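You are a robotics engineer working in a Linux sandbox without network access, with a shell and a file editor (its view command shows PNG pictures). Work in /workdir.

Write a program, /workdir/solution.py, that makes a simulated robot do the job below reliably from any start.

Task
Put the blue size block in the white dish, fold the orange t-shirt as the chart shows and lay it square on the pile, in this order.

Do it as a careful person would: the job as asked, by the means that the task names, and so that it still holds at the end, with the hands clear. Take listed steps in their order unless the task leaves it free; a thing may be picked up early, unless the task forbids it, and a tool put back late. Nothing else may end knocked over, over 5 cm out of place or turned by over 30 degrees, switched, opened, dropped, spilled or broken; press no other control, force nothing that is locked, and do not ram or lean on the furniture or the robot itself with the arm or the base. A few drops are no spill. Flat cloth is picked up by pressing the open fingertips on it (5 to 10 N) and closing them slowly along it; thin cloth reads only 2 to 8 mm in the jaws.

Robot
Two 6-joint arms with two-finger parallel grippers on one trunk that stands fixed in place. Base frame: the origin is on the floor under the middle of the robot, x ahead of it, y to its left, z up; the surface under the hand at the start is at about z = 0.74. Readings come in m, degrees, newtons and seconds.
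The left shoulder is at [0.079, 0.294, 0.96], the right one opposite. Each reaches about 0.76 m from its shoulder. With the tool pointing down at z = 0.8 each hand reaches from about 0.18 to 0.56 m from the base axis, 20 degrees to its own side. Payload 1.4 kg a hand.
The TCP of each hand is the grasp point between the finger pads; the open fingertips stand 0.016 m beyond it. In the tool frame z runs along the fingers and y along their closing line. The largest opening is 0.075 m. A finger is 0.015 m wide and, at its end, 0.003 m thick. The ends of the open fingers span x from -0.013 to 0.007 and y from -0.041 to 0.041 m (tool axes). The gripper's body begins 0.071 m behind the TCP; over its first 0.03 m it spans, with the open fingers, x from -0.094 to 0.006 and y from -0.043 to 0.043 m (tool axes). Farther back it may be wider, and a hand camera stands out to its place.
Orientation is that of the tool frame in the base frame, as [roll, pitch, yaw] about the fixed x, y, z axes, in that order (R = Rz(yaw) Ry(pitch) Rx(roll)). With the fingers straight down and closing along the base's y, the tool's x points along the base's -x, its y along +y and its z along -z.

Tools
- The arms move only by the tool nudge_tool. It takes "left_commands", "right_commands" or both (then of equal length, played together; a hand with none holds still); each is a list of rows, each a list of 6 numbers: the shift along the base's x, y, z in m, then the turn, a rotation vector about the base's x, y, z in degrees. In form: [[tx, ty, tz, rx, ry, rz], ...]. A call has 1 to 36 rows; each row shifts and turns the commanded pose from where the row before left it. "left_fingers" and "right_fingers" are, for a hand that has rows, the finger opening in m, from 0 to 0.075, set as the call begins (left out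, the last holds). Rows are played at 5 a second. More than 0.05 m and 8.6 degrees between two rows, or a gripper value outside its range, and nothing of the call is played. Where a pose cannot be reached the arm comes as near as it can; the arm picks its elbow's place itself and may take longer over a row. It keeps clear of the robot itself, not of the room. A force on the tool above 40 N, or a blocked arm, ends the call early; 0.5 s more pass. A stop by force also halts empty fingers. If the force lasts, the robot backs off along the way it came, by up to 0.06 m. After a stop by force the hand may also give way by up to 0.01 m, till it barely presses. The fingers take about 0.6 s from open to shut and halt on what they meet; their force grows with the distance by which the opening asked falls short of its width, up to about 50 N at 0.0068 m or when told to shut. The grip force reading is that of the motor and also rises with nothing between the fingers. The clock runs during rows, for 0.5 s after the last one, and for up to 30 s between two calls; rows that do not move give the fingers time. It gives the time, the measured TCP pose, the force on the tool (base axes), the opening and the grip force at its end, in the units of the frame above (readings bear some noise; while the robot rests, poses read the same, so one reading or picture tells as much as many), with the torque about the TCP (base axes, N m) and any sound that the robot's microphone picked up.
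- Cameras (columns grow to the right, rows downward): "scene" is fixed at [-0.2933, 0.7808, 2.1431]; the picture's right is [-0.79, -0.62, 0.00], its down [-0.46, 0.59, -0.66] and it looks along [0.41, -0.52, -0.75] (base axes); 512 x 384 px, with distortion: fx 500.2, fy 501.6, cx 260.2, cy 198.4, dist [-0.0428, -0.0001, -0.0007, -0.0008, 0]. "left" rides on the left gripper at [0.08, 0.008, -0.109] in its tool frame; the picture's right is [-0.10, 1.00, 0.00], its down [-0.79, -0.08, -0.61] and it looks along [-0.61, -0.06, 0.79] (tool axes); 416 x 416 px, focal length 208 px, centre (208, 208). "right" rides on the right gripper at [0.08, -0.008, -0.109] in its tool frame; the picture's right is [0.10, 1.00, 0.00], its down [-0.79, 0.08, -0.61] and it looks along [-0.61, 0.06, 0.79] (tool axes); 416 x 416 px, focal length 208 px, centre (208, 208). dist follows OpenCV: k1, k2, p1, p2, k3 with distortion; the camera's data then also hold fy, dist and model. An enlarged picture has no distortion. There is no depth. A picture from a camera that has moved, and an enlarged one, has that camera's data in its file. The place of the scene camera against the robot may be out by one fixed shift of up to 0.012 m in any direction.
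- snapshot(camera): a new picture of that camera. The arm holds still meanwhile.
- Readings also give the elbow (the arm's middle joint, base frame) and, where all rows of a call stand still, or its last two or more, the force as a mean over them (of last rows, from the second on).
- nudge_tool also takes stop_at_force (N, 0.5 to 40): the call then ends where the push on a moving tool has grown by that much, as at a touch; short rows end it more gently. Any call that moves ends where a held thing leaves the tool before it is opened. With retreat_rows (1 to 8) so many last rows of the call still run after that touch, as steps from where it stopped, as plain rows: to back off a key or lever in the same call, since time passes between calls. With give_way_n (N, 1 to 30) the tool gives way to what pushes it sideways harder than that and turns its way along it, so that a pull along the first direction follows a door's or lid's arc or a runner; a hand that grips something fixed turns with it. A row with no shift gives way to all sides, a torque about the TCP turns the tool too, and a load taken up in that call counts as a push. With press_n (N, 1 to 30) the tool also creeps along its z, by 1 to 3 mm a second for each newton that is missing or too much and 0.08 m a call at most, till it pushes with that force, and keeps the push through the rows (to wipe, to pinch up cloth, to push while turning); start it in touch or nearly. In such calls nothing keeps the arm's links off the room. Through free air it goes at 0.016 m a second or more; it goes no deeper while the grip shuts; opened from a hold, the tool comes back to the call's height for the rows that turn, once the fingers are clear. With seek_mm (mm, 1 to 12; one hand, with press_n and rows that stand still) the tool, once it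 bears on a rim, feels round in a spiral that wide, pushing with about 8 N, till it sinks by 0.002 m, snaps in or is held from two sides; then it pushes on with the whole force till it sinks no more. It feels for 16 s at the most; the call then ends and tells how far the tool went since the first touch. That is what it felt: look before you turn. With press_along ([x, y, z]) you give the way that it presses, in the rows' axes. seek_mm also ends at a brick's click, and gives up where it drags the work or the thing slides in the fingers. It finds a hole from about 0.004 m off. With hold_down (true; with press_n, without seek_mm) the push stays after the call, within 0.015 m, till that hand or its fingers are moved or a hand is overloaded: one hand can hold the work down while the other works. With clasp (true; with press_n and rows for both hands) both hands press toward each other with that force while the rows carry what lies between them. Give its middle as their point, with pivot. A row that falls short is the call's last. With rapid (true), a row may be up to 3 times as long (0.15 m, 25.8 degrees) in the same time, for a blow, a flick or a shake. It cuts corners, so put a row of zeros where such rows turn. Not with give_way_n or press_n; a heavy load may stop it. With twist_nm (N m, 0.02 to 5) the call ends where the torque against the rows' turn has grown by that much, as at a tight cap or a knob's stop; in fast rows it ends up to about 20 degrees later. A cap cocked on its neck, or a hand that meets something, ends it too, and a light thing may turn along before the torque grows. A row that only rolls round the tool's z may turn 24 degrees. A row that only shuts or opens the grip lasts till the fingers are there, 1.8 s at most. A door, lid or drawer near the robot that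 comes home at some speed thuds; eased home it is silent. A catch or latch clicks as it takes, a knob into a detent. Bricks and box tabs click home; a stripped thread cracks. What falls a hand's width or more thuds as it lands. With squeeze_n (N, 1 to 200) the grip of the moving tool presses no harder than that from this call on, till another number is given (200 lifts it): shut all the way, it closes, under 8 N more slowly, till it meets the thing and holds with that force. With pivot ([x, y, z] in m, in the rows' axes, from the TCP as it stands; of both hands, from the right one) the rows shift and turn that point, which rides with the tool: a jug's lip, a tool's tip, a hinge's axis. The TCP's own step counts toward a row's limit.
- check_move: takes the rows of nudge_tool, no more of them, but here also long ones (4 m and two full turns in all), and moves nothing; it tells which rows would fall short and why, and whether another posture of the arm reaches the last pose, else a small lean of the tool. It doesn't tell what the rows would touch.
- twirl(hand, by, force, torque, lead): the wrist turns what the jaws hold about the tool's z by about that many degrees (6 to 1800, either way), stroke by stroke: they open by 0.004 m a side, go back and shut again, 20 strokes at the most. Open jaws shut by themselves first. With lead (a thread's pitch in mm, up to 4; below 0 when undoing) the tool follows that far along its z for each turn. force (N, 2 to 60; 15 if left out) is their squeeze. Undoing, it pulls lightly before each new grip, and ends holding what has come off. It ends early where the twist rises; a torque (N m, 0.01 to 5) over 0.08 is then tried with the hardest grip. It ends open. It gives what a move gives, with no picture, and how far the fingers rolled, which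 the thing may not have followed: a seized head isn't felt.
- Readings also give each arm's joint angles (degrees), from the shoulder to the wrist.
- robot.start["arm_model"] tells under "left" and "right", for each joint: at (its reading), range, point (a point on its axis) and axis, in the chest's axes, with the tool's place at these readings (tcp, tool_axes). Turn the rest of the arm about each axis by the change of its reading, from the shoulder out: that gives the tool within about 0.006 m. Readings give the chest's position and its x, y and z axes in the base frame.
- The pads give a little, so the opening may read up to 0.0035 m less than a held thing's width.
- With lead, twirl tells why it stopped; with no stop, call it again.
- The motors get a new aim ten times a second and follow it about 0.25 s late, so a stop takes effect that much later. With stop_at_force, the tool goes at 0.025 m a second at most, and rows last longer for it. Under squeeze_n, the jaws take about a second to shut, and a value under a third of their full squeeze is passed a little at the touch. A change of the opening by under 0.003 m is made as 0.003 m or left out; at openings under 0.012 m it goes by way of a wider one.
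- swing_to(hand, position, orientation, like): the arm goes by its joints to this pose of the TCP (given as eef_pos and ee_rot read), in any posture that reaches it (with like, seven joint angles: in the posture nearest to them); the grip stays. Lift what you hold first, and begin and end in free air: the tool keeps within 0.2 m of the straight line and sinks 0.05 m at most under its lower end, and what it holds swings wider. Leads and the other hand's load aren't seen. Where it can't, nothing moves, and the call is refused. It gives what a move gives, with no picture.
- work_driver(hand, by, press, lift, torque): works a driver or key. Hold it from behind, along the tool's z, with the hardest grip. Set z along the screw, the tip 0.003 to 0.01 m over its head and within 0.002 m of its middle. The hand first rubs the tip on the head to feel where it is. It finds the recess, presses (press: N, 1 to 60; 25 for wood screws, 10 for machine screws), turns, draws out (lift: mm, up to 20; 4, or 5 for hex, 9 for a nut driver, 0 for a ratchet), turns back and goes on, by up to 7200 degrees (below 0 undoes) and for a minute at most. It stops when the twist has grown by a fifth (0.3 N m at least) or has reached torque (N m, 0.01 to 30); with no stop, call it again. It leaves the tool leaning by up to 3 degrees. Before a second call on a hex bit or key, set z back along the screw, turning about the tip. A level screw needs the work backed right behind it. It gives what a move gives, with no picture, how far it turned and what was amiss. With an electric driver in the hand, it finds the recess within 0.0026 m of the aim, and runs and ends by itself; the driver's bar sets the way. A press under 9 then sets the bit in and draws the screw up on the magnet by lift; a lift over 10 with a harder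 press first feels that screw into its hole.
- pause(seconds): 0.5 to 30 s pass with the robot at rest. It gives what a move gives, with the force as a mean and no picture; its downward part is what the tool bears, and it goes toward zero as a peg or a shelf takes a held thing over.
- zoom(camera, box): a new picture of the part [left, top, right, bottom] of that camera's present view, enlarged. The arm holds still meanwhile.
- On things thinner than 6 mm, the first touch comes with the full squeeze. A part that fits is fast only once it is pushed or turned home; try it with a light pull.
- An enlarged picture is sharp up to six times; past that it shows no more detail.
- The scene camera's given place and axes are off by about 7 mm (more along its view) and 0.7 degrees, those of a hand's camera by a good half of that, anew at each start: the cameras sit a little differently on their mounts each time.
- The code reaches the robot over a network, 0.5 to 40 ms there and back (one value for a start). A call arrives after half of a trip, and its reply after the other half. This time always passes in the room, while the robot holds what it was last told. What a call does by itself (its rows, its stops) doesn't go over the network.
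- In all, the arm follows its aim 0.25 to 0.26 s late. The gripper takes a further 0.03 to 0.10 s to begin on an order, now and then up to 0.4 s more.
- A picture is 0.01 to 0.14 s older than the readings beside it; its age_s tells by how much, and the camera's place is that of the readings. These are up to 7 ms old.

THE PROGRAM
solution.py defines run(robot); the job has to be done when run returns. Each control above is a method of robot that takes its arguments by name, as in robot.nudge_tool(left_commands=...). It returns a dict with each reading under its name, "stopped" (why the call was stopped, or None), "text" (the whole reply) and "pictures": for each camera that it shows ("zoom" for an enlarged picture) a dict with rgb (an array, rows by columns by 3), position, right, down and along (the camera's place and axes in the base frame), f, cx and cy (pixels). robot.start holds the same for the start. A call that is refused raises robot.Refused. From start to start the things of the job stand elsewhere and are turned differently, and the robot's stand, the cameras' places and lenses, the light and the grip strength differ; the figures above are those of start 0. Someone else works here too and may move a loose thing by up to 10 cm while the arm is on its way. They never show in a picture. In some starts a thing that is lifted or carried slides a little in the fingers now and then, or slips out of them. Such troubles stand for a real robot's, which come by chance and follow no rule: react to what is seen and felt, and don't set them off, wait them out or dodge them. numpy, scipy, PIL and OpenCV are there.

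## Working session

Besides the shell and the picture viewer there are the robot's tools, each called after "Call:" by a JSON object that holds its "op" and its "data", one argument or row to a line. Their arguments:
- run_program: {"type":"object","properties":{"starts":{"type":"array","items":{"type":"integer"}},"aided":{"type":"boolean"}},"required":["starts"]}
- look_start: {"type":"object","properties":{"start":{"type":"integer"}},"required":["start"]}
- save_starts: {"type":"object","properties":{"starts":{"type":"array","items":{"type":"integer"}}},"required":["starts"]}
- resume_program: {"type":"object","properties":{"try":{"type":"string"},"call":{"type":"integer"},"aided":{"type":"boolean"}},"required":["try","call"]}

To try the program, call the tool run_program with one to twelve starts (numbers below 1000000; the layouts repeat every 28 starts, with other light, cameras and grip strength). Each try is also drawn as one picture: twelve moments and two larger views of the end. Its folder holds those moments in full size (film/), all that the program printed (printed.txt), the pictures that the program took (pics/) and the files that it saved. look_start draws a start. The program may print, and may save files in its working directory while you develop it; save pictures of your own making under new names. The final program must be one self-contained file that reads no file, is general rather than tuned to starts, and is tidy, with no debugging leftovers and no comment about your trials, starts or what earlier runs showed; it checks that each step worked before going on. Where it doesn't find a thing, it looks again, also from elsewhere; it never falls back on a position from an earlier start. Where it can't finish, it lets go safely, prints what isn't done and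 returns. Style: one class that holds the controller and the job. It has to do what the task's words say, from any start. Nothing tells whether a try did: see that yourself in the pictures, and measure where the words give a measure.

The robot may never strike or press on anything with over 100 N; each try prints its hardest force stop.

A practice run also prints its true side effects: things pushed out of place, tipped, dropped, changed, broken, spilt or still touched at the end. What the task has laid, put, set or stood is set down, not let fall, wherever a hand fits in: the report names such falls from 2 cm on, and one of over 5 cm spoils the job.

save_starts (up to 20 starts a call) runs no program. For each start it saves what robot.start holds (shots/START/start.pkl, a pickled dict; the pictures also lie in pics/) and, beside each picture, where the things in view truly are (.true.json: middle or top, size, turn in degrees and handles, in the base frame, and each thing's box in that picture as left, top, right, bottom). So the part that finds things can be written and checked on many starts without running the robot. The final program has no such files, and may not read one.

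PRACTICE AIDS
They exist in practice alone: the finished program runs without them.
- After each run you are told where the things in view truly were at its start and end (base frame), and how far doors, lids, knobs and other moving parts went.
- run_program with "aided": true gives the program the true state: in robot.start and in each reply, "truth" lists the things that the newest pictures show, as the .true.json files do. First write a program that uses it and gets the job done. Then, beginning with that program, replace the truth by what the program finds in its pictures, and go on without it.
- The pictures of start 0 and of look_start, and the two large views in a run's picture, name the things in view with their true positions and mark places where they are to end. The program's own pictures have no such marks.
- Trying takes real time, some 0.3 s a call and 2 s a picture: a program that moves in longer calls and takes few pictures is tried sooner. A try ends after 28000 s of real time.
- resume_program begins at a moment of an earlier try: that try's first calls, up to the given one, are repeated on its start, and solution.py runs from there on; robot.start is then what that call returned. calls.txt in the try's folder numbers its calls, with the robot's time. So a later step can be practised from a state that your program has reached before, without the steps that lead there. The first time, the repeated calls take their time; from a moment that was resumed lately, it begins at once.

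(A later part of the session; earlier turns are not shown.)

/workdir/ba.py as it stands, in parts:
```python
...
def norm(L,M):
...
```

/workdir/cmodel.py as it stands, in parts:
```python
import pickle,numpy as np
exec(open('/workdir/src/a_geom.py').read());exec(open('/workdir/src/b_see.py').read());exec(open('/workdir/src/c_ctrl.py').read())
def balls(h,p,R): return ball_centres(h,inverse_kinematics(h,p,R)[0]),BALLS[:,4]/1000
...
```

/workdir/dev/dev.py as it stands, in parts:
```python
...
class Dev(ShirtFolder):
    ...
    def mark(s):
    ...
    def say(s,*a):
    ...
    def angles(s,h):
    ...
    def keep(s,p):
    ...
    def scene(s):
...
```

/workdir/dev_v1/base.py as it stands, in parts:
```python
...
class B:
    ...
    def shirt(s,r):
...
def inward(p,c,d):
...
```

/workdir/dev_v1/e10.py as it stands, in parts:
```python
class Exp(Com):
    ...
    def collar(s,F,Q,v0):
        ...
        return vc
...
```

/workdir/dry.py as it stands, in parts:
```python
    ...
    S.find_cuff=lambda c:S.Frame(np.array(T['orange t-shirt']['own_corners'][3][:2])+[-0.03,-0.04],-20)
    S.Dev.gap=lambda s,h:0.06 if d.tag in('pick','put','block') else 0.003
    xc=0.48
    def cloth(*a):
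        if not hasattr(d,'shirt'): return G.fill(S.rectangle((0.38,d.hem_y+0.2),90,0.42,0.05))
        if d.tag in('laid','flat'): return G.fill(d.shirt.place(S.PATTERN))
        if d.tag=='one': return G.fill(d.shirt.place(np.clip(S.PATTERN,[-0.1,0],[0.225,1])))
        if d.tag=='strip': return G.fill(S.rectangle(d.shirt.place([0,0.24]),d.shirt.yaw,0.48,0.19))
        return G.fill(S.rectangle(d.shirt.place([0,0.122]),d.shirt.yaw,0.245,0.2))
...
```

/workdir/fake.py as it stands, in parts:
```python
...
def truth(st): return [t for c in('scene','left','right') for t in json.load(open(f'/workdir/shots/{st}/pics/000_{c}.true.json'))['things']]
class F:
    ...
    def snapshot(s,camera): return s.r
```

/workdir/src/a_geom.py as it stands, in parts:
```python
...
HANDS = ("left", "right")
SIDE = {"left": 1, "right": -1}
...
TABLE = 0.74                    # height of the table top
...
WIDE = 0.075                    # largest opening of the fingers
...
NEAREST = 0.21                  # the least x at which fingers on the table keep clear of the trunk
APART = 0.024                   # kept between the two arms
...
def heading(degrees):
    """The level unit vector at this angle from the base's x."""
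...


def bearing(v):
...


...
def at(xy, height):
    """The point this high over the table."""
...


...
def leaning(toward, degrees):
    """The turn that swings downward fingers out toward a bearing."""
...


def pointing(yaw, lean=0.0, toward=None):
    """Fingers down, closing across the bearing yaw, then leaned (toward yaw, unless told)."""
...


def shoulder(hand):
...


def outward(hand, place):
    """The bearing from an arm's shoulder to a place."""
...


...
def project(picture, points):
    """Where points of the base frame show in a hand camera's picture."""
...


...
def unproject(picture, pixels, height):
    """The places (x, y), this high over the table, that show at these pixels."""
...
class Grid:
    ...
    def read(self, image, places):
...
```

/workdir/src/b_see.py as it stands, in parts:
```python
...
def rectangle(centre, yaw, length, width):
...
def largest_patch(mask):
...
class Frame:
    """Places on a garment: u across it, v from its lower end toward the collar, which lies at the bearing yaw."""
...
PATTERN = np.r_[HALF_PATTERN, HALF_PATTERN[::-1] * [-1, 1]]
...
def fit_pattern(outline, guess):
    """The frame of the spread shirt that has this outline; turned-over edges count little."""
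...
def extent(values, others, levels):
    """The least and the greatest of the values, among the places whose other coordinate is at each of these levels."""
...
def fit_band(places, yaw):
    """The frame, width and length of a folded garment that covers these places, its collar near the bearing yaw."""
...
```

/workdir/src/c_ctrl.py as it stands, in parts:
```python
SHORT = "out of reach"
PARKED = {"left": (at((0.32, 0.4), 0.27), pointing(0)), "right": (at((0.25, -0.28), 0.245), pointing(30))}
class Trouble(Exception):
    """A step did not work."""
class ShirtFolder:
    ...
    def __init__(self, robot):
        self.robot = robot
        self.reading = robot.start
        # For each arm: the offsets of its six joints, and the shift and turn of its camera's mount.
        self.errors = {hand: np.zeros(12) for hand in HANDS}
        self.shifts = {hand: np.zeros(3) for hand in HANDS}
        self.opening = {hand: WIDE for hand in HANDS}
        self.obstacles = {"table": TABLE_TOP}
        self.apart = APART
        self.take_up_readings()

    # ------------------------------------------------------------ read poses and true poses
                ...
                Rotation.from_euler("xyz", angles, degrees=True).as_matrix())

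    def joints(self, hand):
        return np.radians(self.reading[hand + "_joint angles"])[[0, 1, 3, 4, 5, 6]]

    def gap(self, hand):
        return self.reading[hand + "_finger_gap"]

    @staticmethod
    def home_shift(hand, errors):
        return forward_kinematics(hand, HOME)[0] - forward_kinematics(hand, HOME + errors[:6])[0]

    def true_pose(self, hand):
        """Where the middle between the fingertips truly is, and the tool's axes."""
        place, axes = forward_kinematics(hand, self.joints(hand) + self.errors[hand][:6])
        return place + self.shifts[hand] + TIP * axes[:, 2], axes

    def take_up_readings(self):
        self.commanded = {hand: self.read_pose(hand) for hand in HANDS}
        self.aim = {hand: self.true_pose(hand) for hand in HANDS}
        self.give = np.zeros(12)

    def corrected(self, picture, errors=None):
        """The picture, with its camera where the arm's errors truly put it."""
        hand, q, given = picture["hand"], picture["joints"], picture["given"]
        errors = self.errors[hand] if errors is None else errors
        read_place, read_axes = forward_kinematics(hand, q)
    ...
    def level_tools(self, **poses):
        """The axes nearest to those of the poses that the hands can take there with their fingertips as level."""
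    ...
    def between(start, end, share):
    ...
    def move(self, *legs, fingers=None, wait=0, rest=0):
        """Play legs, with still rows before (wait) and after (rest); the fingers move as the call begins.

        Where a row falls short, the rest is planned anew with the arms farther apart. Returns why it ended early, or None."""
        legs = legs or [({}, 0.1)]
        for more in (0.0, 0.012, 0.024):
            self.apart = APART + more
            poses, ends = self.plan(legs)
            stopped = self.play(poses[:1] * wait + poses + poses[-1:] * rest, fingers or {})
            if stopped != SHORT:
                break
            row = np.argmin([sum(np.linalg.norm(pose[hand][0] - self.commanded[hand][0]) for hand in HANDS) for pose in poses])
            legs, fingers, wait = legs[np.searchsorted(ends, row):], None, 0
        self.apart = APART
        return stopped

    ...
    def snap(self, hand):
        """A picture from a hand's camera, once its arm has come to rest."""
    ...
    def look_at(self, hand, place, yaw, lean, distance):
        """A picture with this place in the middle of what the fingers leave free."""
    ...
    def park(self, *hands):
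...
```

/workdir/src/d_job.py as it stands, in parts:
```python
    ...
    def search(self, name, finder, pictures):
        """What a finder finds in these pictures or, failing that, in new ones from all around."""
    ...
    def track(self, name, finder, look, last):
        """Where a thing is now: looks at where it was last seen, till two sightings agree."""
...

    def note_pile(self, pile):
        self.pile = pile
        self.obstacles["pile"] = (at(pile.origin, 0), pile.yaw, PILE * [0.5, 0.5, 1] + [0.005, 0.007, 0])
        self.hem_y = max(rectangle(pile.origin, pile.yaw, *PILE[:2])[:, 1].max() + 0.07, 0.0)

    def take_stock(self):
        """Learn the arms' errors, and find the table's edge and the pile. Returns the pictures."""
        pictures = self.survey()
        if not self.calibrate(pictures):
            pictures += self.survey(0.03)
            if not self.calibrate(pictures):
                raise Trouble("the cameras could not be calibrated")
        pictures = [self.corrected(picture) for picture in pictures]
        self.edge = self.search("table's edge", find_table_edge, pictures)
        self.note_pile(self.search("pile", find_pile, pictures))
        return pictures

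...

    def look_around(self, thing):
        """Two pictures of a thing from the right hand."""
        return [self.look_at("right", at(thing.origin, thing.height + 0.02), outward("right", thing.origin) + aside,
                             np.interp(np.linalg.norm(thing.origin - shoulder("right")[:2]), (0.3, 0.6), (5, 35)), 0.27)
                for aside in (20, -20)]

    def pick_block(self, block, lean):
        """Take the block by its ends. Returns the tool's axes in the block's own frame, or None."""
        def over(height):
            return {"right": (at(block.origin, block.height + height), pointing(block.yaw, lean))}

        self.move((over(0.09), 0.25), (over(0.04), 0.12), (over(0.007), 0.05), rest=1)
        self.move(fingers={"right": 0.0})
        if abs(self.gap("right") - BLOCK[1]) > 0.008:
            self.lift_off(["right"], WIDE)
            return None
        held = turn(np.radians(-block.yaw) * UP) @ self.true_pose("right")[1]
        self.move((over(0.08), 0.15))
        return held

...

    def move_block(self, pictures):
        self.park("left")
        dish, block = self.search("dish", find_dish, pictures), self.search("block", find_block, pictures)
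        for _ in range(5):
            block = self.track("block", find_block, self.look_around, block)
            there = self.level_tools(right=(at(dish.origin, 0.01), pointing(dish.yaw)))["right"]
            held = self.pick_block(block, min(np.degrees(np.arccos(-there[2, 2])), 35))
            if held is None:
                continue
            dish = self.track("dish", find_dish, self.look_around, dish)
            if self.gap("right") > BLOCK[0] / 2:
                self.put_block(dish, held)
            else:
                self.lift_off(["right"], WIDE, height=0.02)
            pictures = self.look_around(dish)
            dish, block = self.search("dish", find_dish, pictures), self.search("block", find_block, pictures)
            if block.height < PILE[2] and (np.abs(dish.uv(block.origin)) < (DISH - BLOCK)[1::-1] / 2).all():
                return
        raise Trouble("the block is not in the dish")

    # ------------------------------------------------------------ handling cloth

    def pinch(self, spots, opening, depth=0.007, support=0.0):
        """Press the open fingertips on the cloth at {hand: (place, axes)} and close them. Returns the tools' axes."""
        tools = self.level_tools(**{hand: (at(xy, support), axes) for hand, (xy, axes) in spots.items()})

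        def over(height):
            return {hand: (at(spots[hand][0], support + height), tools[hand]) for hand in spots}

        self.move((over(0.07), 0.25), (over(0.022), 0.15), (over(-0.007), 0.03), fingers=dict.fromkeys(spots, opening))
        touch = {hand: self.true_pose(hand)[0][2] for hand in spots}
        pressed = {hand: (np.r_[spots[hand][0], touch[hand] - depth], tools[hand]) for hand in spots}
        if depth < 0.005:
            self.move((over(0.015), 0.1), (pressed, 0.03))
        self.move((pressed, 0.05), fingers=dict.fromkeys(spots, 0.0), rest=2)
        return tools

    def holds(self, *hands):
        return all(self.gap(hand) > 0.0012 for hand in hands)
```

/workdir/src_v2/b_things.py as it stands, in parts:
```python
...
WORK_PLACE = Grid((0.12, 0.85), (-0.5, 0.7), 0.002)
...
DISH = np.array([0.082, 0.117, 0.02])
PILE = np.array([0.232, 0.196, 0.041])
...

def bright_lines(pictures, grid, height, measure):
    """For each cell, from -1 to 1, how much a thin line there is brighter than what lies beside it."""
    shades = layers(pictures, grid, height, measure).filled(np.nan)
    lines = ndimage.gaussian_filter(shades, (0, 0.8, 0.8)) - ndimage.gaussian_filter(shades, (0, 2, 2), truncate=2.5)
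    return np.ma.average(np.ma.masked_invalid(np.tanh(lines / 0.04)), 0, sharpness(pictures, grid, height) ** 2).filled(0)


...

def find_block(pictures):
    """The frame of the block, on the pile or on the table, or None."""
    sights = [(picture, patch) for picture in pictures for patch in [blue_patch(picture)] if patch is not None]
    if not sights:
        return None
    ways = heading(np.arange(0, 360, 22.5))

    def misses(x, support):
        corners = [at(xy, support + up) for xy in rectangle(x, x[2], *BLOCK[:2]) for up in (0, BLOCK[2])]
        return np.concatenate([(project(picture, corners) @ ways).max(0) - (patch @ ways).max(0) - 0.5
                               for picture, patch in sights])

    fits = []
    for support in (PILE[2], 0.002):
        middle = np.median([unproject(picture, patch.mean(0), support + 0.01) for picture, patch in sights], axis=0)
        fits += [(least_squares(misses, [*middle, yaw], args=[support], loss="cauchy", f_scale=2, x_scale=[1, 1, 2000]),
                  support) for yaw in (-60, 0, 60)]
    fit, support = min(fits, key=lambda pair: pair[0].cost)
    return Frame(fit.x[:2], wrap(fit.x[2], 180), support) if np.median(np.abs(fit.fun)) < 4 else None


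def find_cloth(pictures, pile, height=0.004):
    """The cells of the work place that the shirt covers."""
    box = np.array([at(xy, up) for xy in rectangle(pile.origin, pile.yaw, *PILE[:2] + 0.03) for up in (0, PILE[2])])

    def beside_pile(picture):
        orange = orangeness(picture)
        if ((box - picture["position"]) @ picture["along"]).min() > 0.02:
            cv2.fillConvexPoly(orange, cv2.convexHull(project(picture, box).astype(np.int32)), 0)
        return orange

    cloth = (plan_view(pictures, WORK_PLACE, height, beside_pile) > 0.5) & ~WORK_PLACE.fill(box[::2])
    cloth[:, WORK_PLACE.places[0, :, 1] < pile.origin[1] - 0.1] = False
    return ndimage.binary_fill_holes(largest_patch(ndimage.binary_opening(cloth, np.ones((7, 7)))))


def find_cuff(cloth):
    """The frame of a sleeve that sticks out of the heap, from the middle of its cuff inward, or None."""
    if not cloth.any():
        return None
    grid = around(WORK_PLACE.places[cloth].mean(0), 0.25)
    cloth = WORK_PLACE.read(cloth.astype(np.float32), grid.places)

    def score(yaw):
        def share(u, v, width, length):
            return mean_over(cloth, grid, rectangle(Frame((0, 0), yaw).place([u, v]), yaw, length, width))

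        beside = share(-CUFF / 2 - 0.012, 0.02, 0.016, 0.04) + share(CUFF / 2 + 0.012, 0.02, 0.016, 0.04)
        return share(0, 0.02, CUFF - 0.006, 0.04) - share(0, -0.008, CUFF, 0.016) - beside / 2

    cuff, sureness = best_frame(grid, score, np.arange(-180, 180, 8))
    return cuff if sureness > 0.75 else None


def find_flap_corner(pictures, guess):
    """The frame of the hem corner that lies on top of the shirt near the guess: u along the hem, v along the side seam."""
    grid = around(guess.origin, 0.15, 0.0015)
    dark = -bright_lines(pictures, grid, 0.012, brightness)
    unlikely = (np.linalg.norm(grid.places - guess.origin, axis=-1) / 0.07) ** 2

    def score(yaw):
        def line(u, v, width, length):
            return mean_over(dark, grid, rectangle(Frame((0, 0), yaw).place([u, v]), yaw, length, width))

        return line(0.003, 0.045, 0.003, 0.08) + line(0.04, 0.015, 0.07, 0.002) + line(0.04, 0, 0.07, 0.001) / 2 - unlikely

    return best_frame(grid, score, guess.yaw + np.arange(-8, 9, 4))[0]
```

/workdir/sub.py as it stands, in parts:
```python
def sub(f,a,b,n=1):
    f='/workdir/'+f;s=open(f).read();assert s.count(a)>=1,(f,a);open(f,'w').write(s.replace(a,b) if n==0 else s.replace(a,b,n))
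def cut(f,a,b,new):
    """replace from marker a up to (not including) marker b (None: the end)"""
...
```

```bash
cd /workdir && rm -rf src_v3 && cp -r src src_v3 && cat sub.py && python3 - <<'E'
from sub import *
T='src/b_things.py'
sub(T,'def find_block(pictures):\n    """The frame of the block, on the pile or on the table, or None."""','def find_block(pictures, pile):\n    """The frame of the block, on the pile or on the table, or None."""')
cut(T,'    fits = []\n    for support in (PILE[2], 0.002):','    return Frame(fit.x[:2], wrap','''    for support in (PILE[2], 0.002):
        middle = np.median([unproject(picture, patch.mean(0), support + 0.01) for picture, patch in sights], axis=0)
        fit = min((least_squares(misses, [*middle, yaw], args=[support], loss="cauchy", f_scale=2, x_scale=[1, 1, 2000])
                   for yaw in (-60, 0, 60)), key=lambda fit: fit.cost)
        if lies_on(pile, fit.x[:2]):
            break
''')
sub(T,'def bright_lines(','''def lies_on(pile, place):
    return (np.abs(pile.uv(place)) < PILE[1::-1] / 2).all()


def bright_lines(''')
sub(T,'ndimage.binary_opening(cloth, np.ones((7, 7)))','ndimage.binary_opening(cloth, cv2.getStructuringElement(cv2.MORPH_ELLIPSE, (7, 7)))')
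sub(T,'    return ndimage.binary_fill_holes(largest_patch(ndimage.binary_opening(cloth, cv2.getStructuringElement(cv2.MORPH_ELLIPSE, (7, 7)))))','''    cloth = ndimage.binary_opening(cloth, cv2.getStructuringElement(cv2.MORPH_ELLIPSE, (7, 7)))
    return ndimage.binary_fill_holes(largest_patch(cloth))''')
sub(T,'def find_flap_corner(','''def find_tip(cloth, toward):
    """The frame of the cloth's farthest corner toward a bearing, from its tip inward."""
    places = WORK_PLACE.places[cloth]
    tip = places[(places @ heading(toward)).argmax()]
    return Frame(tip, bearing(places[np.linalg.norm(places - tip, axis=1) < 0.04].mean(0) - tip))


def find_flap_corner(''')
C='src/c_ctrl.py'
cut(C,'        Where a row falls short, the rest','        legs = legs or','''        Where a row falls short, or a force is read in free air, the rest is planned anew with the arms farther apart.
        Returns why it ended early, or None."""
''')
sub(C,'            if stopped != SHORT:\n','''            aloft = min(place[2] for place, _ in self.aim.values()) > TABLE + 0.15
            if not (stopped == SHORT or stopped and aloft and "force" in stopped):
''')
J='src/d_job.py'
sub(J,'''    def note_pile(self, pile):
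        self.pile = pile
        self.obstacles["pile"] = (at(pile.origin, 0), pile.yaw, PILE * [0.5, 0.5, 1] + [0.005, 0.007, 0])
        self.hem_y = max(rectangle(pile.origin, pile.yaw, *PILE[:2])[:, 1].max() + 0.07, 0.0)
''','''    def keep_off(self, name, thing, size):
        """Keep the wrists clear of a thing, and the shirt's hem to the left of it."""
        self.obstacles[name] = (at(thing.origin, 0), thing.yaw, size * [0.5, 0.5, 1] + [0.005, 0.007, 0])
        self.hem_y = max(rectangle(thing.origin, thing.yaw, *size[:2])[:, 1].max() + 0.07, self.hem_y)

    def find_pile_in(self, pictures):
        self.pile = self.search("pile", find_pile, pictures)
        self.keep_off("pile", self.pile, PILE)
''')
sub(J,'self.note_pile(self.search("pile", find_pile, pictures))','self.find_pile_in(pictures)')
sub(C,'        self.apart = APART\n        self.take_up_readings()','        self.apart = APART\n        self.hem_y = 0.0                # where the hem is to lie: the shirt is folded to the left of that\n        self.take_up_readings()')
sub(J,'''    def move_block(self, pictures):
        self.park("left")
''','''    def block_in(self, pictures):
        return find_block(pictures, self.pile)

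    def move_block(self, pictures):
        self.park("left")
''')
s=open(J).read().replace('"block", find_block','"block", self.block_in');open(J,'w').write(s)
sub(J,'''[1::-1] / 2).all():
                return
''','''[1::-1] / 2).all():
                self.keep_off("dish", dish, DISH)
                return
''')
cut(J,'    def pinch(','    def holds(','''    def pinch(self, spots, opening, depth):
        """Press the open fingertips on the cloth at {hand: (place, axes)} and close them. Returns the tools' axes."""
        tools = self.level_tools(**{hand: (at(xy, 0), axes) for hand, (xy, axes) in spots.items()})

        def over(height):
            return {hand: (at(spots[hand][0], height), tools[hand]) for hand in spots}

        self.move((over(0.07), 0.25), (over(0.022), 0.15), (over(-0.007), 0.03), fingers=dict.fromkeys(spots, opening))
        touch = {hand: self.true_pose(hand)[0][2] for hand in spots}
        pressed = {hand: (np.r_[spots[hand][0], touch[hand] - depth], tools[hand]) for hand in spots}
        if depth < 0.005:
            self.move((over(0.015), 0.1), (pressed, 0.03))
        if self.move((pressed, 0.05), fingers=dict.fromkeys(spots, 0.0), rest=2):
            self.move(fingers=dict.fromkeys(spots, 0.0), rest=2)
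        return tools

''')
E
cat > src/e_cloth.py <<'E'

    def carry(self, *legs, rest=0):
        """A move of hands that hold cloth, and must still hold it afterwards."""
        stopped = self.move(*legs, rest=rest)
        if not self.holds(*[hand for hand in HANDS if self.opening[hand] == 0]):
            raise Trouble("the shirt slipped out of the fingers")
        if stopped:
            raise Trouble(f"a move with the shirt was stopped: {stopped}")

    def take(self, find_spots, opening, depth=0.007, thickness=(0.0012, 0.02)):
        """Pinch the cloth at the spots that a look finds, till each hand holds this much of it. Returns the tools' axes."""
        for attempt in range(5):
            spots = find_spots()
            tools = self.pinch(spots, opening, depth)
            gaps = [self.gap(hand) for hand in spots]
            least, most = thickness if attempt < 2 else (0.0012, thickness[1] + 0.0003)
            if least < min(gaps) and max(gaps) < most:
                return tools
            self.lift_off(spots, opening)
            opening += 0.003 if max(gaps) < most else -0.003
        raise Trouble("the shirt could not be pinched")

    # ------------------------------------------------------------ spreading

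    def cuff_in(self, pictures):
        return find_cuff(find_cloth(pictures, self.pile))

    def sleeve_spot(self):
        def look(cuff):
            return [self.look_at("left", at((max(cuff.origin[0], 0.2), cuff.origin[1]), 0), cuff.yaw, -10, 0.3)]

        self.cuff = self.track("sleeve", self.cuff_in, look, self.cuff)
        return {"left": (self.cuff.place([-0.026, 0.03]), pointing(self.cuff.yaw))}

    def hem_spot(self):
        """The corner of the shirt that trails farthest from the left hand."""
        for dy in (0.04, 0.15):
            cloth = find_cloth(self.look_around(Frame((self.aim["left"][0][0] - 0.05, self.hem_y + dy), 0)), self.pile)
            if cloth.any():
                tip = find_tip(cloth, -95)
                return {"right": (tip.place([0, 0.01]), pointing(np.clip(tip.yaw, 50, 100)))}
        raise Trouble("the shirt's hem was not found")

    def shake_out(self):
        """Hang the shirt from a sleeve, draw it out on the table, and take the hem corner that trails."""
        self.park("right")
        self.take(self.sleeve_spot, 0.035)
        x, y = max(0.38, self.edge + 0.14), self.hem_y - 0.1

        def left(dy, height):
            return {"left": (at((x, y + dy), height), pointing(0))}, 0.25

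        self.carry(({"left": (at(self.aim["left"][0], 0.135), pointing(0))}, 0.25), left(0.1, 0.535), left(0, 0.595), rest=2)
        self.carry(left(0.1, 0.515), left(0.22, 0.465), left(0.36, 0.365), left(0.575, 0.185))
        self.take(self.hem_spot, 0.048, thickness=(0.0022, 0.02))

    def lay_out(self):
        """Hang the shirt between the sleeve and the hem corner, and lay it down doubled along that diagonal."""
        def both(place, yaw, span, height):
            return {"right": (at(place, height), pointing(50)),
                    "left": (at(place + span * heading(yaw), height), pointing(yaw - 70))}

        end = np.array([np.interp(self.edge, (0.17, 0.27), (0.34, 0.395)),
                        self.hem_y + np.interp(self.hem_y, (0.07, 0.13), (0.055, 0.015))])
        start = np.array([max(end[0] - 0.14, 0.2), end[1] + 0.15])
        self.carry((both(np.array([0.33, end[1] + 0.02]), 88, 0.42, 0.265), 0.25),
                   (both(np.array([0.28, end[1] + 0.04]), 88, 0.545, 0.4), 0.2))
        span = np.linalg.norm(self.true_pose("left")[0] - self.true_pose("right")[0]) - 0.005
        self.carry((both(start, 88, span, 0.4), 0.2), (both(start, 88, span, 0.335), 0.15), rest=1)
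        self.carry(*[(both(start + share * (end - start), 88 - 40 * share, span, height), 0.25)
                     for share, height in ((0.2, 0.285), (0.5, 0.205), (0.8, 0.095), (1, 0.02))])
        self.lift_off(["left"], WIDE, height=0.12)

    def flap_spot(self):
        guess = Frame(self.aim["right"][0][:2] + [-0.013, 0.315], 0)
        corner = find_flap_corner(self.look(left=(at(guess.origin + [0.01, 0], 0.13), pointing(0))), guess)
        return {"left": (corner.place([0.016, 0.019]), pointing(-42))}

    def open_flap(self):
        """Take the hem corner that lies folded over the diagonal, turn it over, and draw the shirt flat by both corners."""
        near, near_tool = self.aim["right"]
        tools = dict(self.take(self.flap_spot, 0.028, depth=0.003, thickness=(0.0012, 0.00355)), right=near_tool)
        x = min(0.49, self.edge + 0.29)
        self.shirt = Frame((x, self.hem_y - 0.015), bearing([near[0] + 0.14 - x, 0.4]))
        corners = {"left": self.shirt.place([0.132, 0.043]), "right": self.shirt.place([-0.148, 0.022])}
        starts = {hand: self.aim[hand][0][:2] for hand in HANDS}

        def both(share, height, drawn):
            goals = {"left": corners["left"] + [0, 0.05 * (1 - drawn)], "right": corners["right"]}
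            shares = {"left": share, "right": drawn}
            return {hand: (at(starts[hand] + shares[hand] * (goals[hand] - starts[hand]), height if hand == "left" else 0.015),
                           tools[hand]) for hand in HANDS}, 0.15

        self.carry(both(0.08, 0.06, 0), both(0.45, 0.11, 0), both(0.8, 0.07, 0), both(1, 0.03, 0.2), both(1, 0.014, 1))
        self.lift_off(HANDS, 0.04, dict.fromkeys(HANDS, -0.03 * self.shirt.axes[1]), height=0.12)

    def look_at_shirt(self, middle):
        """The cells that the shirt covers; its middle is expected at this (u, v)."""
        for shift in (0.0, 0.08):
            cloth = self.overview(*self.shirt.place(middle) + shift)
            if area(cloth) > 0.03:
                return cloth
        raise Trouble("the shirt was not seen where it was laid")

    def diagonal_spots(self):
        cloth = self.look_at_shirt([0, 0.24])
        sleeve, hem = find_tip(cloth, 40).place([0, 0.012]), find_tip(cloth, -135).place([0, 0.012])
        return {"left": (sleeve, pointing(outward("left", sleeve), 25)), "right": (hem, pointing(50))}

    def spread(self):
        """Spread the shirt face down, with its hem toward the pile."""
        self.shake_out()
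        for attempt in range(3):
            if attempt:
                self.take(self.diagonal_spots, 0.055)
            self.lay_out()
            self.open_flap()
            if area(self.look_at_shirt([0, 0.24])) > 0.75 * cv2.contourArea(PATTERN.astype(np.float32)):
                return
        raise Trouble("the shirt could not be spread")

    # ------------------------------------------------------------ folding

    def take_side(self, side):
        """Pinch hem corner and sleeve tip on the near (-1) or far (1) side. Returns their (u, v) and the tools' axes."""
        tips = {}

        def find_spots():
            cloth = self.look_at_shirt([0.01 + 0.02 * side, 0.24])
            outline = WORK_PLACE.outline(cloth)[::2]
            self.shirt = fit_pattern(outline[self.shirt.uv(outline)[:, 0] > (-0.06 if side > 0 else -1)], self.shirt)
            uv = self.shirt.uv(WORK_PLACE.places[cloth])
            hem, sleeve = uv[uv[:, 1] < 0.1], uv[uv[:, 1] > 0.2]
            if min(len(hem), len(sleeve)) == 0:
                raise Trouble("the shirt does not lie spread")
            tips.update(right=hem[(hem @ [side, -0.7]).argmax()], left=sleeve[(sleeve @ [side, 0.2]).argmax()])
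            if side > 0:
                spots = {"right": self.shirt.place(tips["right"] + [-0.011, 0.012]),
                         "left": self.shirt.place(tips["left"] + [-0.011, -0.007])}
                return {hand: (spots[hand], pointing(outward(hand, spots[hand]), 25)) for hand in HANDS}
            tips["left"][0] += max(self.edge + 0.016 - self.shirt.place(tips["left"])[0], NEAREST - 0.015 - self.shirt.place(tips["left"])[0], 0)
            spots = {"right": self.shirt.place(tips["right"] + [0.013, 0.014]), "left": self.shirt.place(tips["left"] + [0.015, 0])}
            return {hand: (spots[hand], pointing(self.shirt.yaw - 90 - 90 * SIDE[hand])) for hand in HANDS}

        return tips, self.take(find_spots, {"left": 0.056, "right": 0.046} if side > 0 else 0.044)

    def turn_side_over(self, side, lands, tools):
        """Swing the held side over, to these (u, v), and let go."""
        starts = {hand: self.shirt.uv(self.aim[hand][0]) for hand in HANDS}

        def swung(hand, share):
            way = lands[hand] - starts[hand]
            height = 0.002 + 0.012 * share + 0.35 * abs(way[0]) * np.sin(np.pi * share)
            lean = 35 * share if hand == "left" and side < 0 else 0
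            return (at(self.shirt.place(starts[hand] + way * (1 - np.cos(np.pi * share)) / 2), height),
                    leaning(self.shirt.yaw + 90, lean) @ tools[hand])

        self.carry(*[({hand: swung(hand, share) for hand in HANDS}, 0.2) for share in np.arange(1, 7) / 6])
        self.lift_off(HANDS, 0.03, {"right": -side * 0.025 * self.shirt.axes[0]})

    def fold_near_side(self):
        """Draw the shirt within reach of both hands by its near side, and fold that in."""
        tips, tools = self.take_side(-1)
        hem_u, hem_v = np.clip(tips["right"], (-0.175, -0.01), (-0.14, 0.05)) + [0.028, 0.014]
        sleeve_u, sleeve_v = np.clip(tips["left"], (-0.26, 0.33), (-0.19, 0.38)) + [0.016, 0]
        self.shirt = Frame((0.415 - 0.13 * self.hem_y, self.hem_y - 0.015), 86 - 10 * self.hem_y)
        grips = {"right": (hem_u, hem_v), "left": (sleeve_u, sleeve_v)}
        self.carry(({hand: (at(self.aim[hand][0], 0.014), tools[hand]) for hand in HANDS}, 0.1),
                   ({hand: (at(self.shirt.place(grips[hand]), 0.014), tools[hand]) for hand in HANDS}, 0.15))
        self.turn_side_over(-1, {"right": (-0.16 - hem_u, hem_v), "left": (-0.212 - sleeve_u, sleeve_v - 0.008)}, tools)

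    def fold_far_side(self):
        """Fold the far side in, so far that the shirt gets as wide as the pile, and a little narrower at the hem."""
        tips, tools = self.take_side(1)
        self.turn_side_over(1, {"right": (0.22 - tips["right"][0], tips["right"][1] + 0.025),
                                "left": (0.262 - tips["left"][0], tips["left"][1] - 0.007)}, tools)

    def corner_spot(self, hand, axes):
        """Where a hand pinches its corner of the folded shirt's lower end."""
        side = SIDE[hand]
        place = self.shirt.place([0.055 * side, 0.035])
        picture = self.look_at(hand, at(place, 0), -20 if hand == "left" else 40, self.lean_for(hand, place) - 8, 0.28)
        u, v = self.shirt.uv(WORK_PLACE.places[find_cloth([picture], self.pile, 0.008)]).T
        across = np.clip(np.median(extent(side * u, v, [0.03, 0.04, 0.05])[1]) - 0.022, 0.045, 0.085)
        end = np.clip(np.median(extent(v, side * u, across + np.array([-0.006, 0, 0.006]))[0]), -0.03, 0.03)
        return {hand: (self.shirt.place([side * across, end + 0.015]), axes)}

    def take_end(self, middle, left_yaw, thickness):
        """Take the folded shirt by the corners of its lower end. Returns its length, the hands' (u, v) and axes."""
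        self.shirt, width, length = fit_band(WORK_PLACE.places[self.look_at_shirt([0.01, middle])], self.shirt.yaw)
        yaw = self.shirt.yaw
        axes = {"left": leaning(yaw, 8) @ pointing(yaw - 90 + left_yaw), "right": leaning(yaw, 10) @ pointing(yaw - 85, 15)}
        tools = self.take(lambda: self.corner_spot("left", axes["left"]), 0.048, 0.009, (thickness, 0.02))
        self.carry(({"left": (at(self.aim["left"][0], 0.016), leaning(yaw, -50) @ tools["left"])}, 0.1))
        tools.update(self.take(lambda: self.corner_spot("right", axes["right"]), 0.048, 0.009, (thickness, 0.02)))
        tools = {"left": leaning(yaw, -33) @ tools["left"], "right": leaning(yaw, 15) @ tools["right"]}
        return length, {hand: self.shirt.uv(self.aim[hand][0])[0] + 0.002 * SIDE[hand] for hand in HANDS}, tools

    def fold_in_half(self):
        """Lift the hem, draw the shirt toward the pile by it, and lay it up to the collar."""
        length, across, tools = self.take_end(0.24, -5, 0.003)
        strip = self.shirt

        def both(v, height):
            return {hand: (at(strip.place([across[hand], v]), height), tools[hand]) for hand in HANDS}, 0.15

        crease = max(self.hem_y - 0.035, 0.0) - strip.origin[1]
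        self.carry(both(-0.02, 0.075), both(crease - 0.145, 0.175), rest=1)
        crease = self.collar_of(strip, crease + 0.244) - 0.244
        way = length - 0.289
        self.carry(both(crease - 0.02, 0.175), both(crease + 0.45 * way, 0.145), both(crease + 0.8 * way, 0.075),
                   both(crease + way, 0.028))
        self.lift_off(HANDS, 0.02, dict.fromkeys(HANDS, 0.05 * strip.axes[1]))
        self.shirt = Frame(strip.place([0, crease]), strip.yaw)

    def collar_of(self, strip, expected):
        """How far along the strip its collar ends: as the right hand sees it, unless the hanging part hides it."""
        u, v = strip.uv(WORK_PLACE.places[find_cloth([self.snap("right")], self.pile, 0.008)]).T
        seen = v[np.abs(u) < 0.08].max(initial=-1)
        return seen if abs(seen - expected) < 0.025 else expected

    def look_at_pile(self):
        return [self.look(right=(at(self.pile.origin + shift, 0.29), pointing(yaw)), left=PARKED["left"])[0]
                for shift, yaw in (((0.0, 0.0), 0), ((-0.1, 0.08), 0), ((-0.06, -0.08), 15))]

    def stack(self):
        """Lift the folded shirt by its crease, turn it, and lay it face up on the pile, collar first."""
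        self.find_pile_in(self.look_at_pile())
        length, across, tools = self.take_end(0.16, -15, 0.0038)
        packet, goal = self.shirt, Frame(self.pile.place([0, -length / 2]), self.pile.yaw)
        last = {"left": pointing(goal.yaw + 50), "right": pointing(goal.yaw + 80, 25)}

        def both(v, height):
            return {hand: (at(packet.place([across[hand], v]), height), tools[hand]) for hand in HANDS}, 0.15

        def turned(share):
            middle = packet.origin * (1 - share) + goal.place([0, 0.29]) * share
            line = heading((packet.yaw - 90) * (1 - share) + (goal.yaw + 90) * share)
            return {hand: (at(middle + across[hand] * line, 0.29), self.between((middle, tools[hand]), (middle, last[hand]), share)[1])
                    for hand in HANDS}, 0.15

        def over_pile(v, height):
            return {hand: (at(goal.place([-across[hand], v]), height), last[hand]) for hand in HANDS}, 0.1

        self.carry(both(0.02, 0.085), both(0.025, 0.185), both(0.0, 0.29))
        self.carry(*[turned(share) for share in (0.25, 0.5, 0.75, 1)], rest=3)
        self.carry(over_pile(0.275, 0.24), over_pile(0.21, 0.2), over_pile(0.155, 0.155), over_pile(0.1, 0.1),
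                   over_pile(0.053, 0.066))
        self.lift_off(HANDS, 0.02, dict.fromkeys(HANDS, -0.04 * goal.axes[1]))

    def work(self):
        pictures = self.take_stock()
        self.move_block(pictures)
        self.cuff = self.search("sleeve", self.cuff_in, pictures)
        for step in (self.spread, self.fold_near_side, self.fold_far_side, self.fold_in_half, self.stack):
            step()
        self.look_at_pile()
E
python3 - <<'E'
import sys;sys.path.insert(0,'/workdir')
from sub import *
J='/workdir/src/d_job.py'
cut(J,'    def look_around(','    def pick_block(','''    @staticmethod
    def lean_for(hand, place):
        """A lean with which the hand can look down at this place."""
        return np.interp(np.linalg.norm(place - shoulder(hand)[:2]), (0.3, 0.6), (5, 35))

    def look_around(self, thing):
        """Two pictures of a thing from the right hand."""
        return [self.look_at("right", at(thing.origin, thing.height + 0.02), outward("right", thing.origin) + aside,
                             self.lean_for("right", thing.origin), 0.27) for aside in (20, -20)]

''')
sub('/workdir/src/b_things.py','def find_cuff(','''def area(cloth):
    return cloth.sum() * WORK_PLACE.step ** 2


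def find_cuff(''')
E='/workdir/src/e_cloth.py'
sub(E,'self.take(find_spots, {"left": 0.056, "right": 0.046} if side > 0 else 0.044)','self.take(find_spots, 0.054 if side > 0 else 0.044)')
sub(E,'tips["right"] + [-0.011, 0.012]','tips["right"] + [-0.008, 0.01]')
sub(E,'''            tips["left"][0] += max(self.edge + 0.016 - self.shirt.place(tips["left"])[0], NEAREST - 0.015 - self.shirt.place(tips["left"])[0], 0)
''','''            tips["left"][0] += max(max(self.edge + 0.016, NEAREST - 0.015) - self.shirt.place(tips["left"])[0], 0)
''')
E
cat > dev/common.py <<'E'
def tagged(name,tag):
    def f(s,*a,**k):
        old=s.tag;s.tag=tag(s,*a) if callable(tag) else tag
        try: return getattr(super(Com,s),name)(*a,**k)
        finally: s.tag=old;s.mark()
    return f
class Com(Dev):
    take_stock=tagged('take_stock','survey');move_block=tagged('move_block','block');pick_block=tagged('pick_block','pick');put_block=tagged('put_block','put')
    sleeve_spot=tagged('sleeve_spot','S1');hem_spot=tagged('hem_spot','tip');shake_out=tagged('shake_out','shake');open_flap=tagged('open_flap','H1')
    lay_out=tagged('lay_out','lay_out');spread=tagged('spread','spread');diagonal_spots=tagged('diagonal_spots','diag')
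    fold_near_side=tagged('fold_near_side','flat');fold_far_side=tagged('fold_far_side','one')
    fold_in_half=tagged('fold_in_half','strip');stack=tagged('stack','packet');corner_spot=tagged('corner_spot',lambda s,h,*a:s.tag+h[0].upper())
    def look_at_pile(s):
        old=s.tag;s.tag='pile' if old=='packet' else 'done'
        P=super().look_at_pile();s.scene();s.tag=old;return P
    def overview(s,x,y):
        c=super().overview(x,y);s.tell();s.say('AREA',s.tag,round(area(c),3));return c
    def tell(s):
        if 'orange t-shirt' in s.robot.truth: s.say('   ',s.tag,'truth',s.corners().round(3).tolist(),s.robot.truth['orange t-shirt'].get('lies_open'),s.robot.truth['orange t-shirt']['top_z'])
    def pinch(s,spots,*a):
        r=super().pinch(spots,*a);s.say('PINCH',s.tag,np.array(a),*[f"{h[0]} {s.gap(h)*1000:.1f}{s.angles(h)} F{np.linalg.norm(s.reading[h+'_wrist_force']):.0f}" for h in spots]);return r
    def take_side(s,*a):
        r=super().take_side(*a);s.say('TIPS',s.tag,s.shirt.origin,round(s.shirt.yaw,1),*r[0].values());return r
    def turn_side_over(s,side,lands,tools):
        s.say('LANDS',*[np.array(v) for v in lands.values()]);super().turn_side_over(side,lands,tools)
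    def take_end(s,*a):
        r=super().take_end(*a);s.say('END',s.shirt.origin,round(s.shirt.yaw,1),round(r[0],3),np.array(list(r[1].values())));return r
    def collar_of(s,F,e):
        old=s.tag;s.tag='collar';v=super().collar_of(F,e);s.scene();s.tag=old
        s.say('COLLAR',np.array([e,v]),'truth',round(F.uv(s.corners()[4])[1]+0.011,3) if 'orange t-shirt' in s.robot.truth else None);return v
    def play(s,poses,fingers):
        r=super().play(poses,fingers)
        if r: s.say('STOP',s.tag,r[:110])
        return r
    def zoom(s,point,size=0.12):
        p=s.robot.snapshot(camera='scene')['pictures']['scene'];c=project(p,point);r=size*p['f']/np.linalg.norm(np.array(p['position'])-point)
        c=np.clip(c,[r*4/3,r],[511-r*4/3,383-r]);box=[int(c[0]-r*4/3),int(c[1]-r),int(c[0]+r*4/3),int(c[1]+r)]
        s.keep(dict(s.robot.zoom(camera='scene',box=box)['pictures']['zoom'],hand='zoom'))
    def number(s):
        t=s.robot.start.get('truth') or [];c=[x['centre'] for x in t if x['name']=='blue size block']
        return {(284,-52):0,(288,-155):1,(420,-168):2,(323,-114):3,(293,-258):4,(279,-148):5,(356,-117):6,(348,-192):7,(314,-212):8,(365,-237):9,(336,-214):10,(427,-51):18}.get((round(c[0][0]*1000),round(c[0][1]*1000)) if c else 0,-1)
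E
cat > dev/e19.py <<'E'
class Exp(Com):
    spoil=True
    def open_flap(s):
        s.tag='laid';s.look(left=(at(s.aim['right'][0][:2]+[0.05,0.33],0.29),pointing(0)))
        s.tell();s.tag='spread';super().open_flap()
    def take(s,f,opening,*a,**k):
        if s.tag=='H1' and s.spoil and s.number() in (8,):
            s.spoil=False;return super().take(f,0.045,0.008)
        return super().take(f,opening,*a,**k)
    def lift_off(s,*a,**k):
        if s.tag=='packet' and len(a)>2: s.tag='lay';s.zoom(at(s.pile.origin,0.06),0.17);s.tag='packet'
        super().lift_off(*a,**k)
    def go(s):
        s.work();s.tag='end';s.move(({'right':(at((0.22,-0.3),0.36),pointing(0)),'left':(at((0.3,0.45),0.2),pointing(30))},0.25));s.zoom(at(s.pile.origin,0.05),0.15);s.tell()
E
./mk.sh e19 && python3 - <<'E'
import re
s=open('/workdir/dry.py').read()
s=s.replace("if d.tag in('laid','flat')","if d.tag in('laid','flat','spread')").replace("if d.tag=='strip':","if d.tag.startswith('strip'):").replace("else 0.003","else 0.003 if d.tag=='H1' else 0.004")
open('/workdir/dry.py','w').write(s)
E
python3 dry.py 7 18 5
```

```text
def sub(f,a,b,n=1):
    f='/workdir/'+f;s=open(f).read();assert s.count(a)>=1,(f,a);open(f,'w').write(s.replace(a,b) if n==0 else s.replace(a,b,n))
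def cut(f,a,b,new):
    """replace from marker a up to (not including) marker b (None: the end)"""
    f='/workdir/'+f;s=open(f).read();i=s.index(a);j=len(s) if b is None else s.index(b,i+1);open(f,'w').write(s[:i]+new+s[j:])Traceback (most recent call last):
  File "<stdin>", line 4, in <module>
  File "/workdir/sub.py", line 5, in cut
    f='/workdir/'+f;s=open(f).read();i=s.index(a);j=len(s) if b is None else s.index(b,i+1);open(f,'w').write(s[:i]+new+s[j:])
                      ~~~~^^^
FileNotFoundError: [Errno 2] No such file or directory: '/workdir//workdir/src/d_job.py'
Traceback (most recent call last):
  File "/workdir/dry.py", line 22, in <module>
    d.go();d.save();print(st,round(time.time()-t),round(f.t),'edge',edge,'hem',round(d.hem_y,3))
    ~~~~^^
  File "solution.py", line 1305, in go
    s.work();s.tag='end';s.move(({'right':(at((0.22,-0.3),0.36),pointing(0)),'left':(at((0.3,0.45),0.2),pointing(30))},0.25));s.zoom(at(s.pile.origin,0.05),0.15);s.tell()
    ~~~~~~^^
  File "solution.py", line 1190, in work
    step()
    ~~~~^^
  File "solution.py", line 1254, in f
    try: return getattr(super(Com,s),name)(*a,**k)
                ~~~~~~~~~~~~~~~~~~~~~~~~~~^^^^^^^^
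  File "solution.py", line 1052, in spread
    if area(self.look_at_shirt([0, 0.24])) > 0.75 * cv2.contourArea(PATTERN.astype(np.float32)):
       ^^^^
NameError: name 'area' is not defined
```

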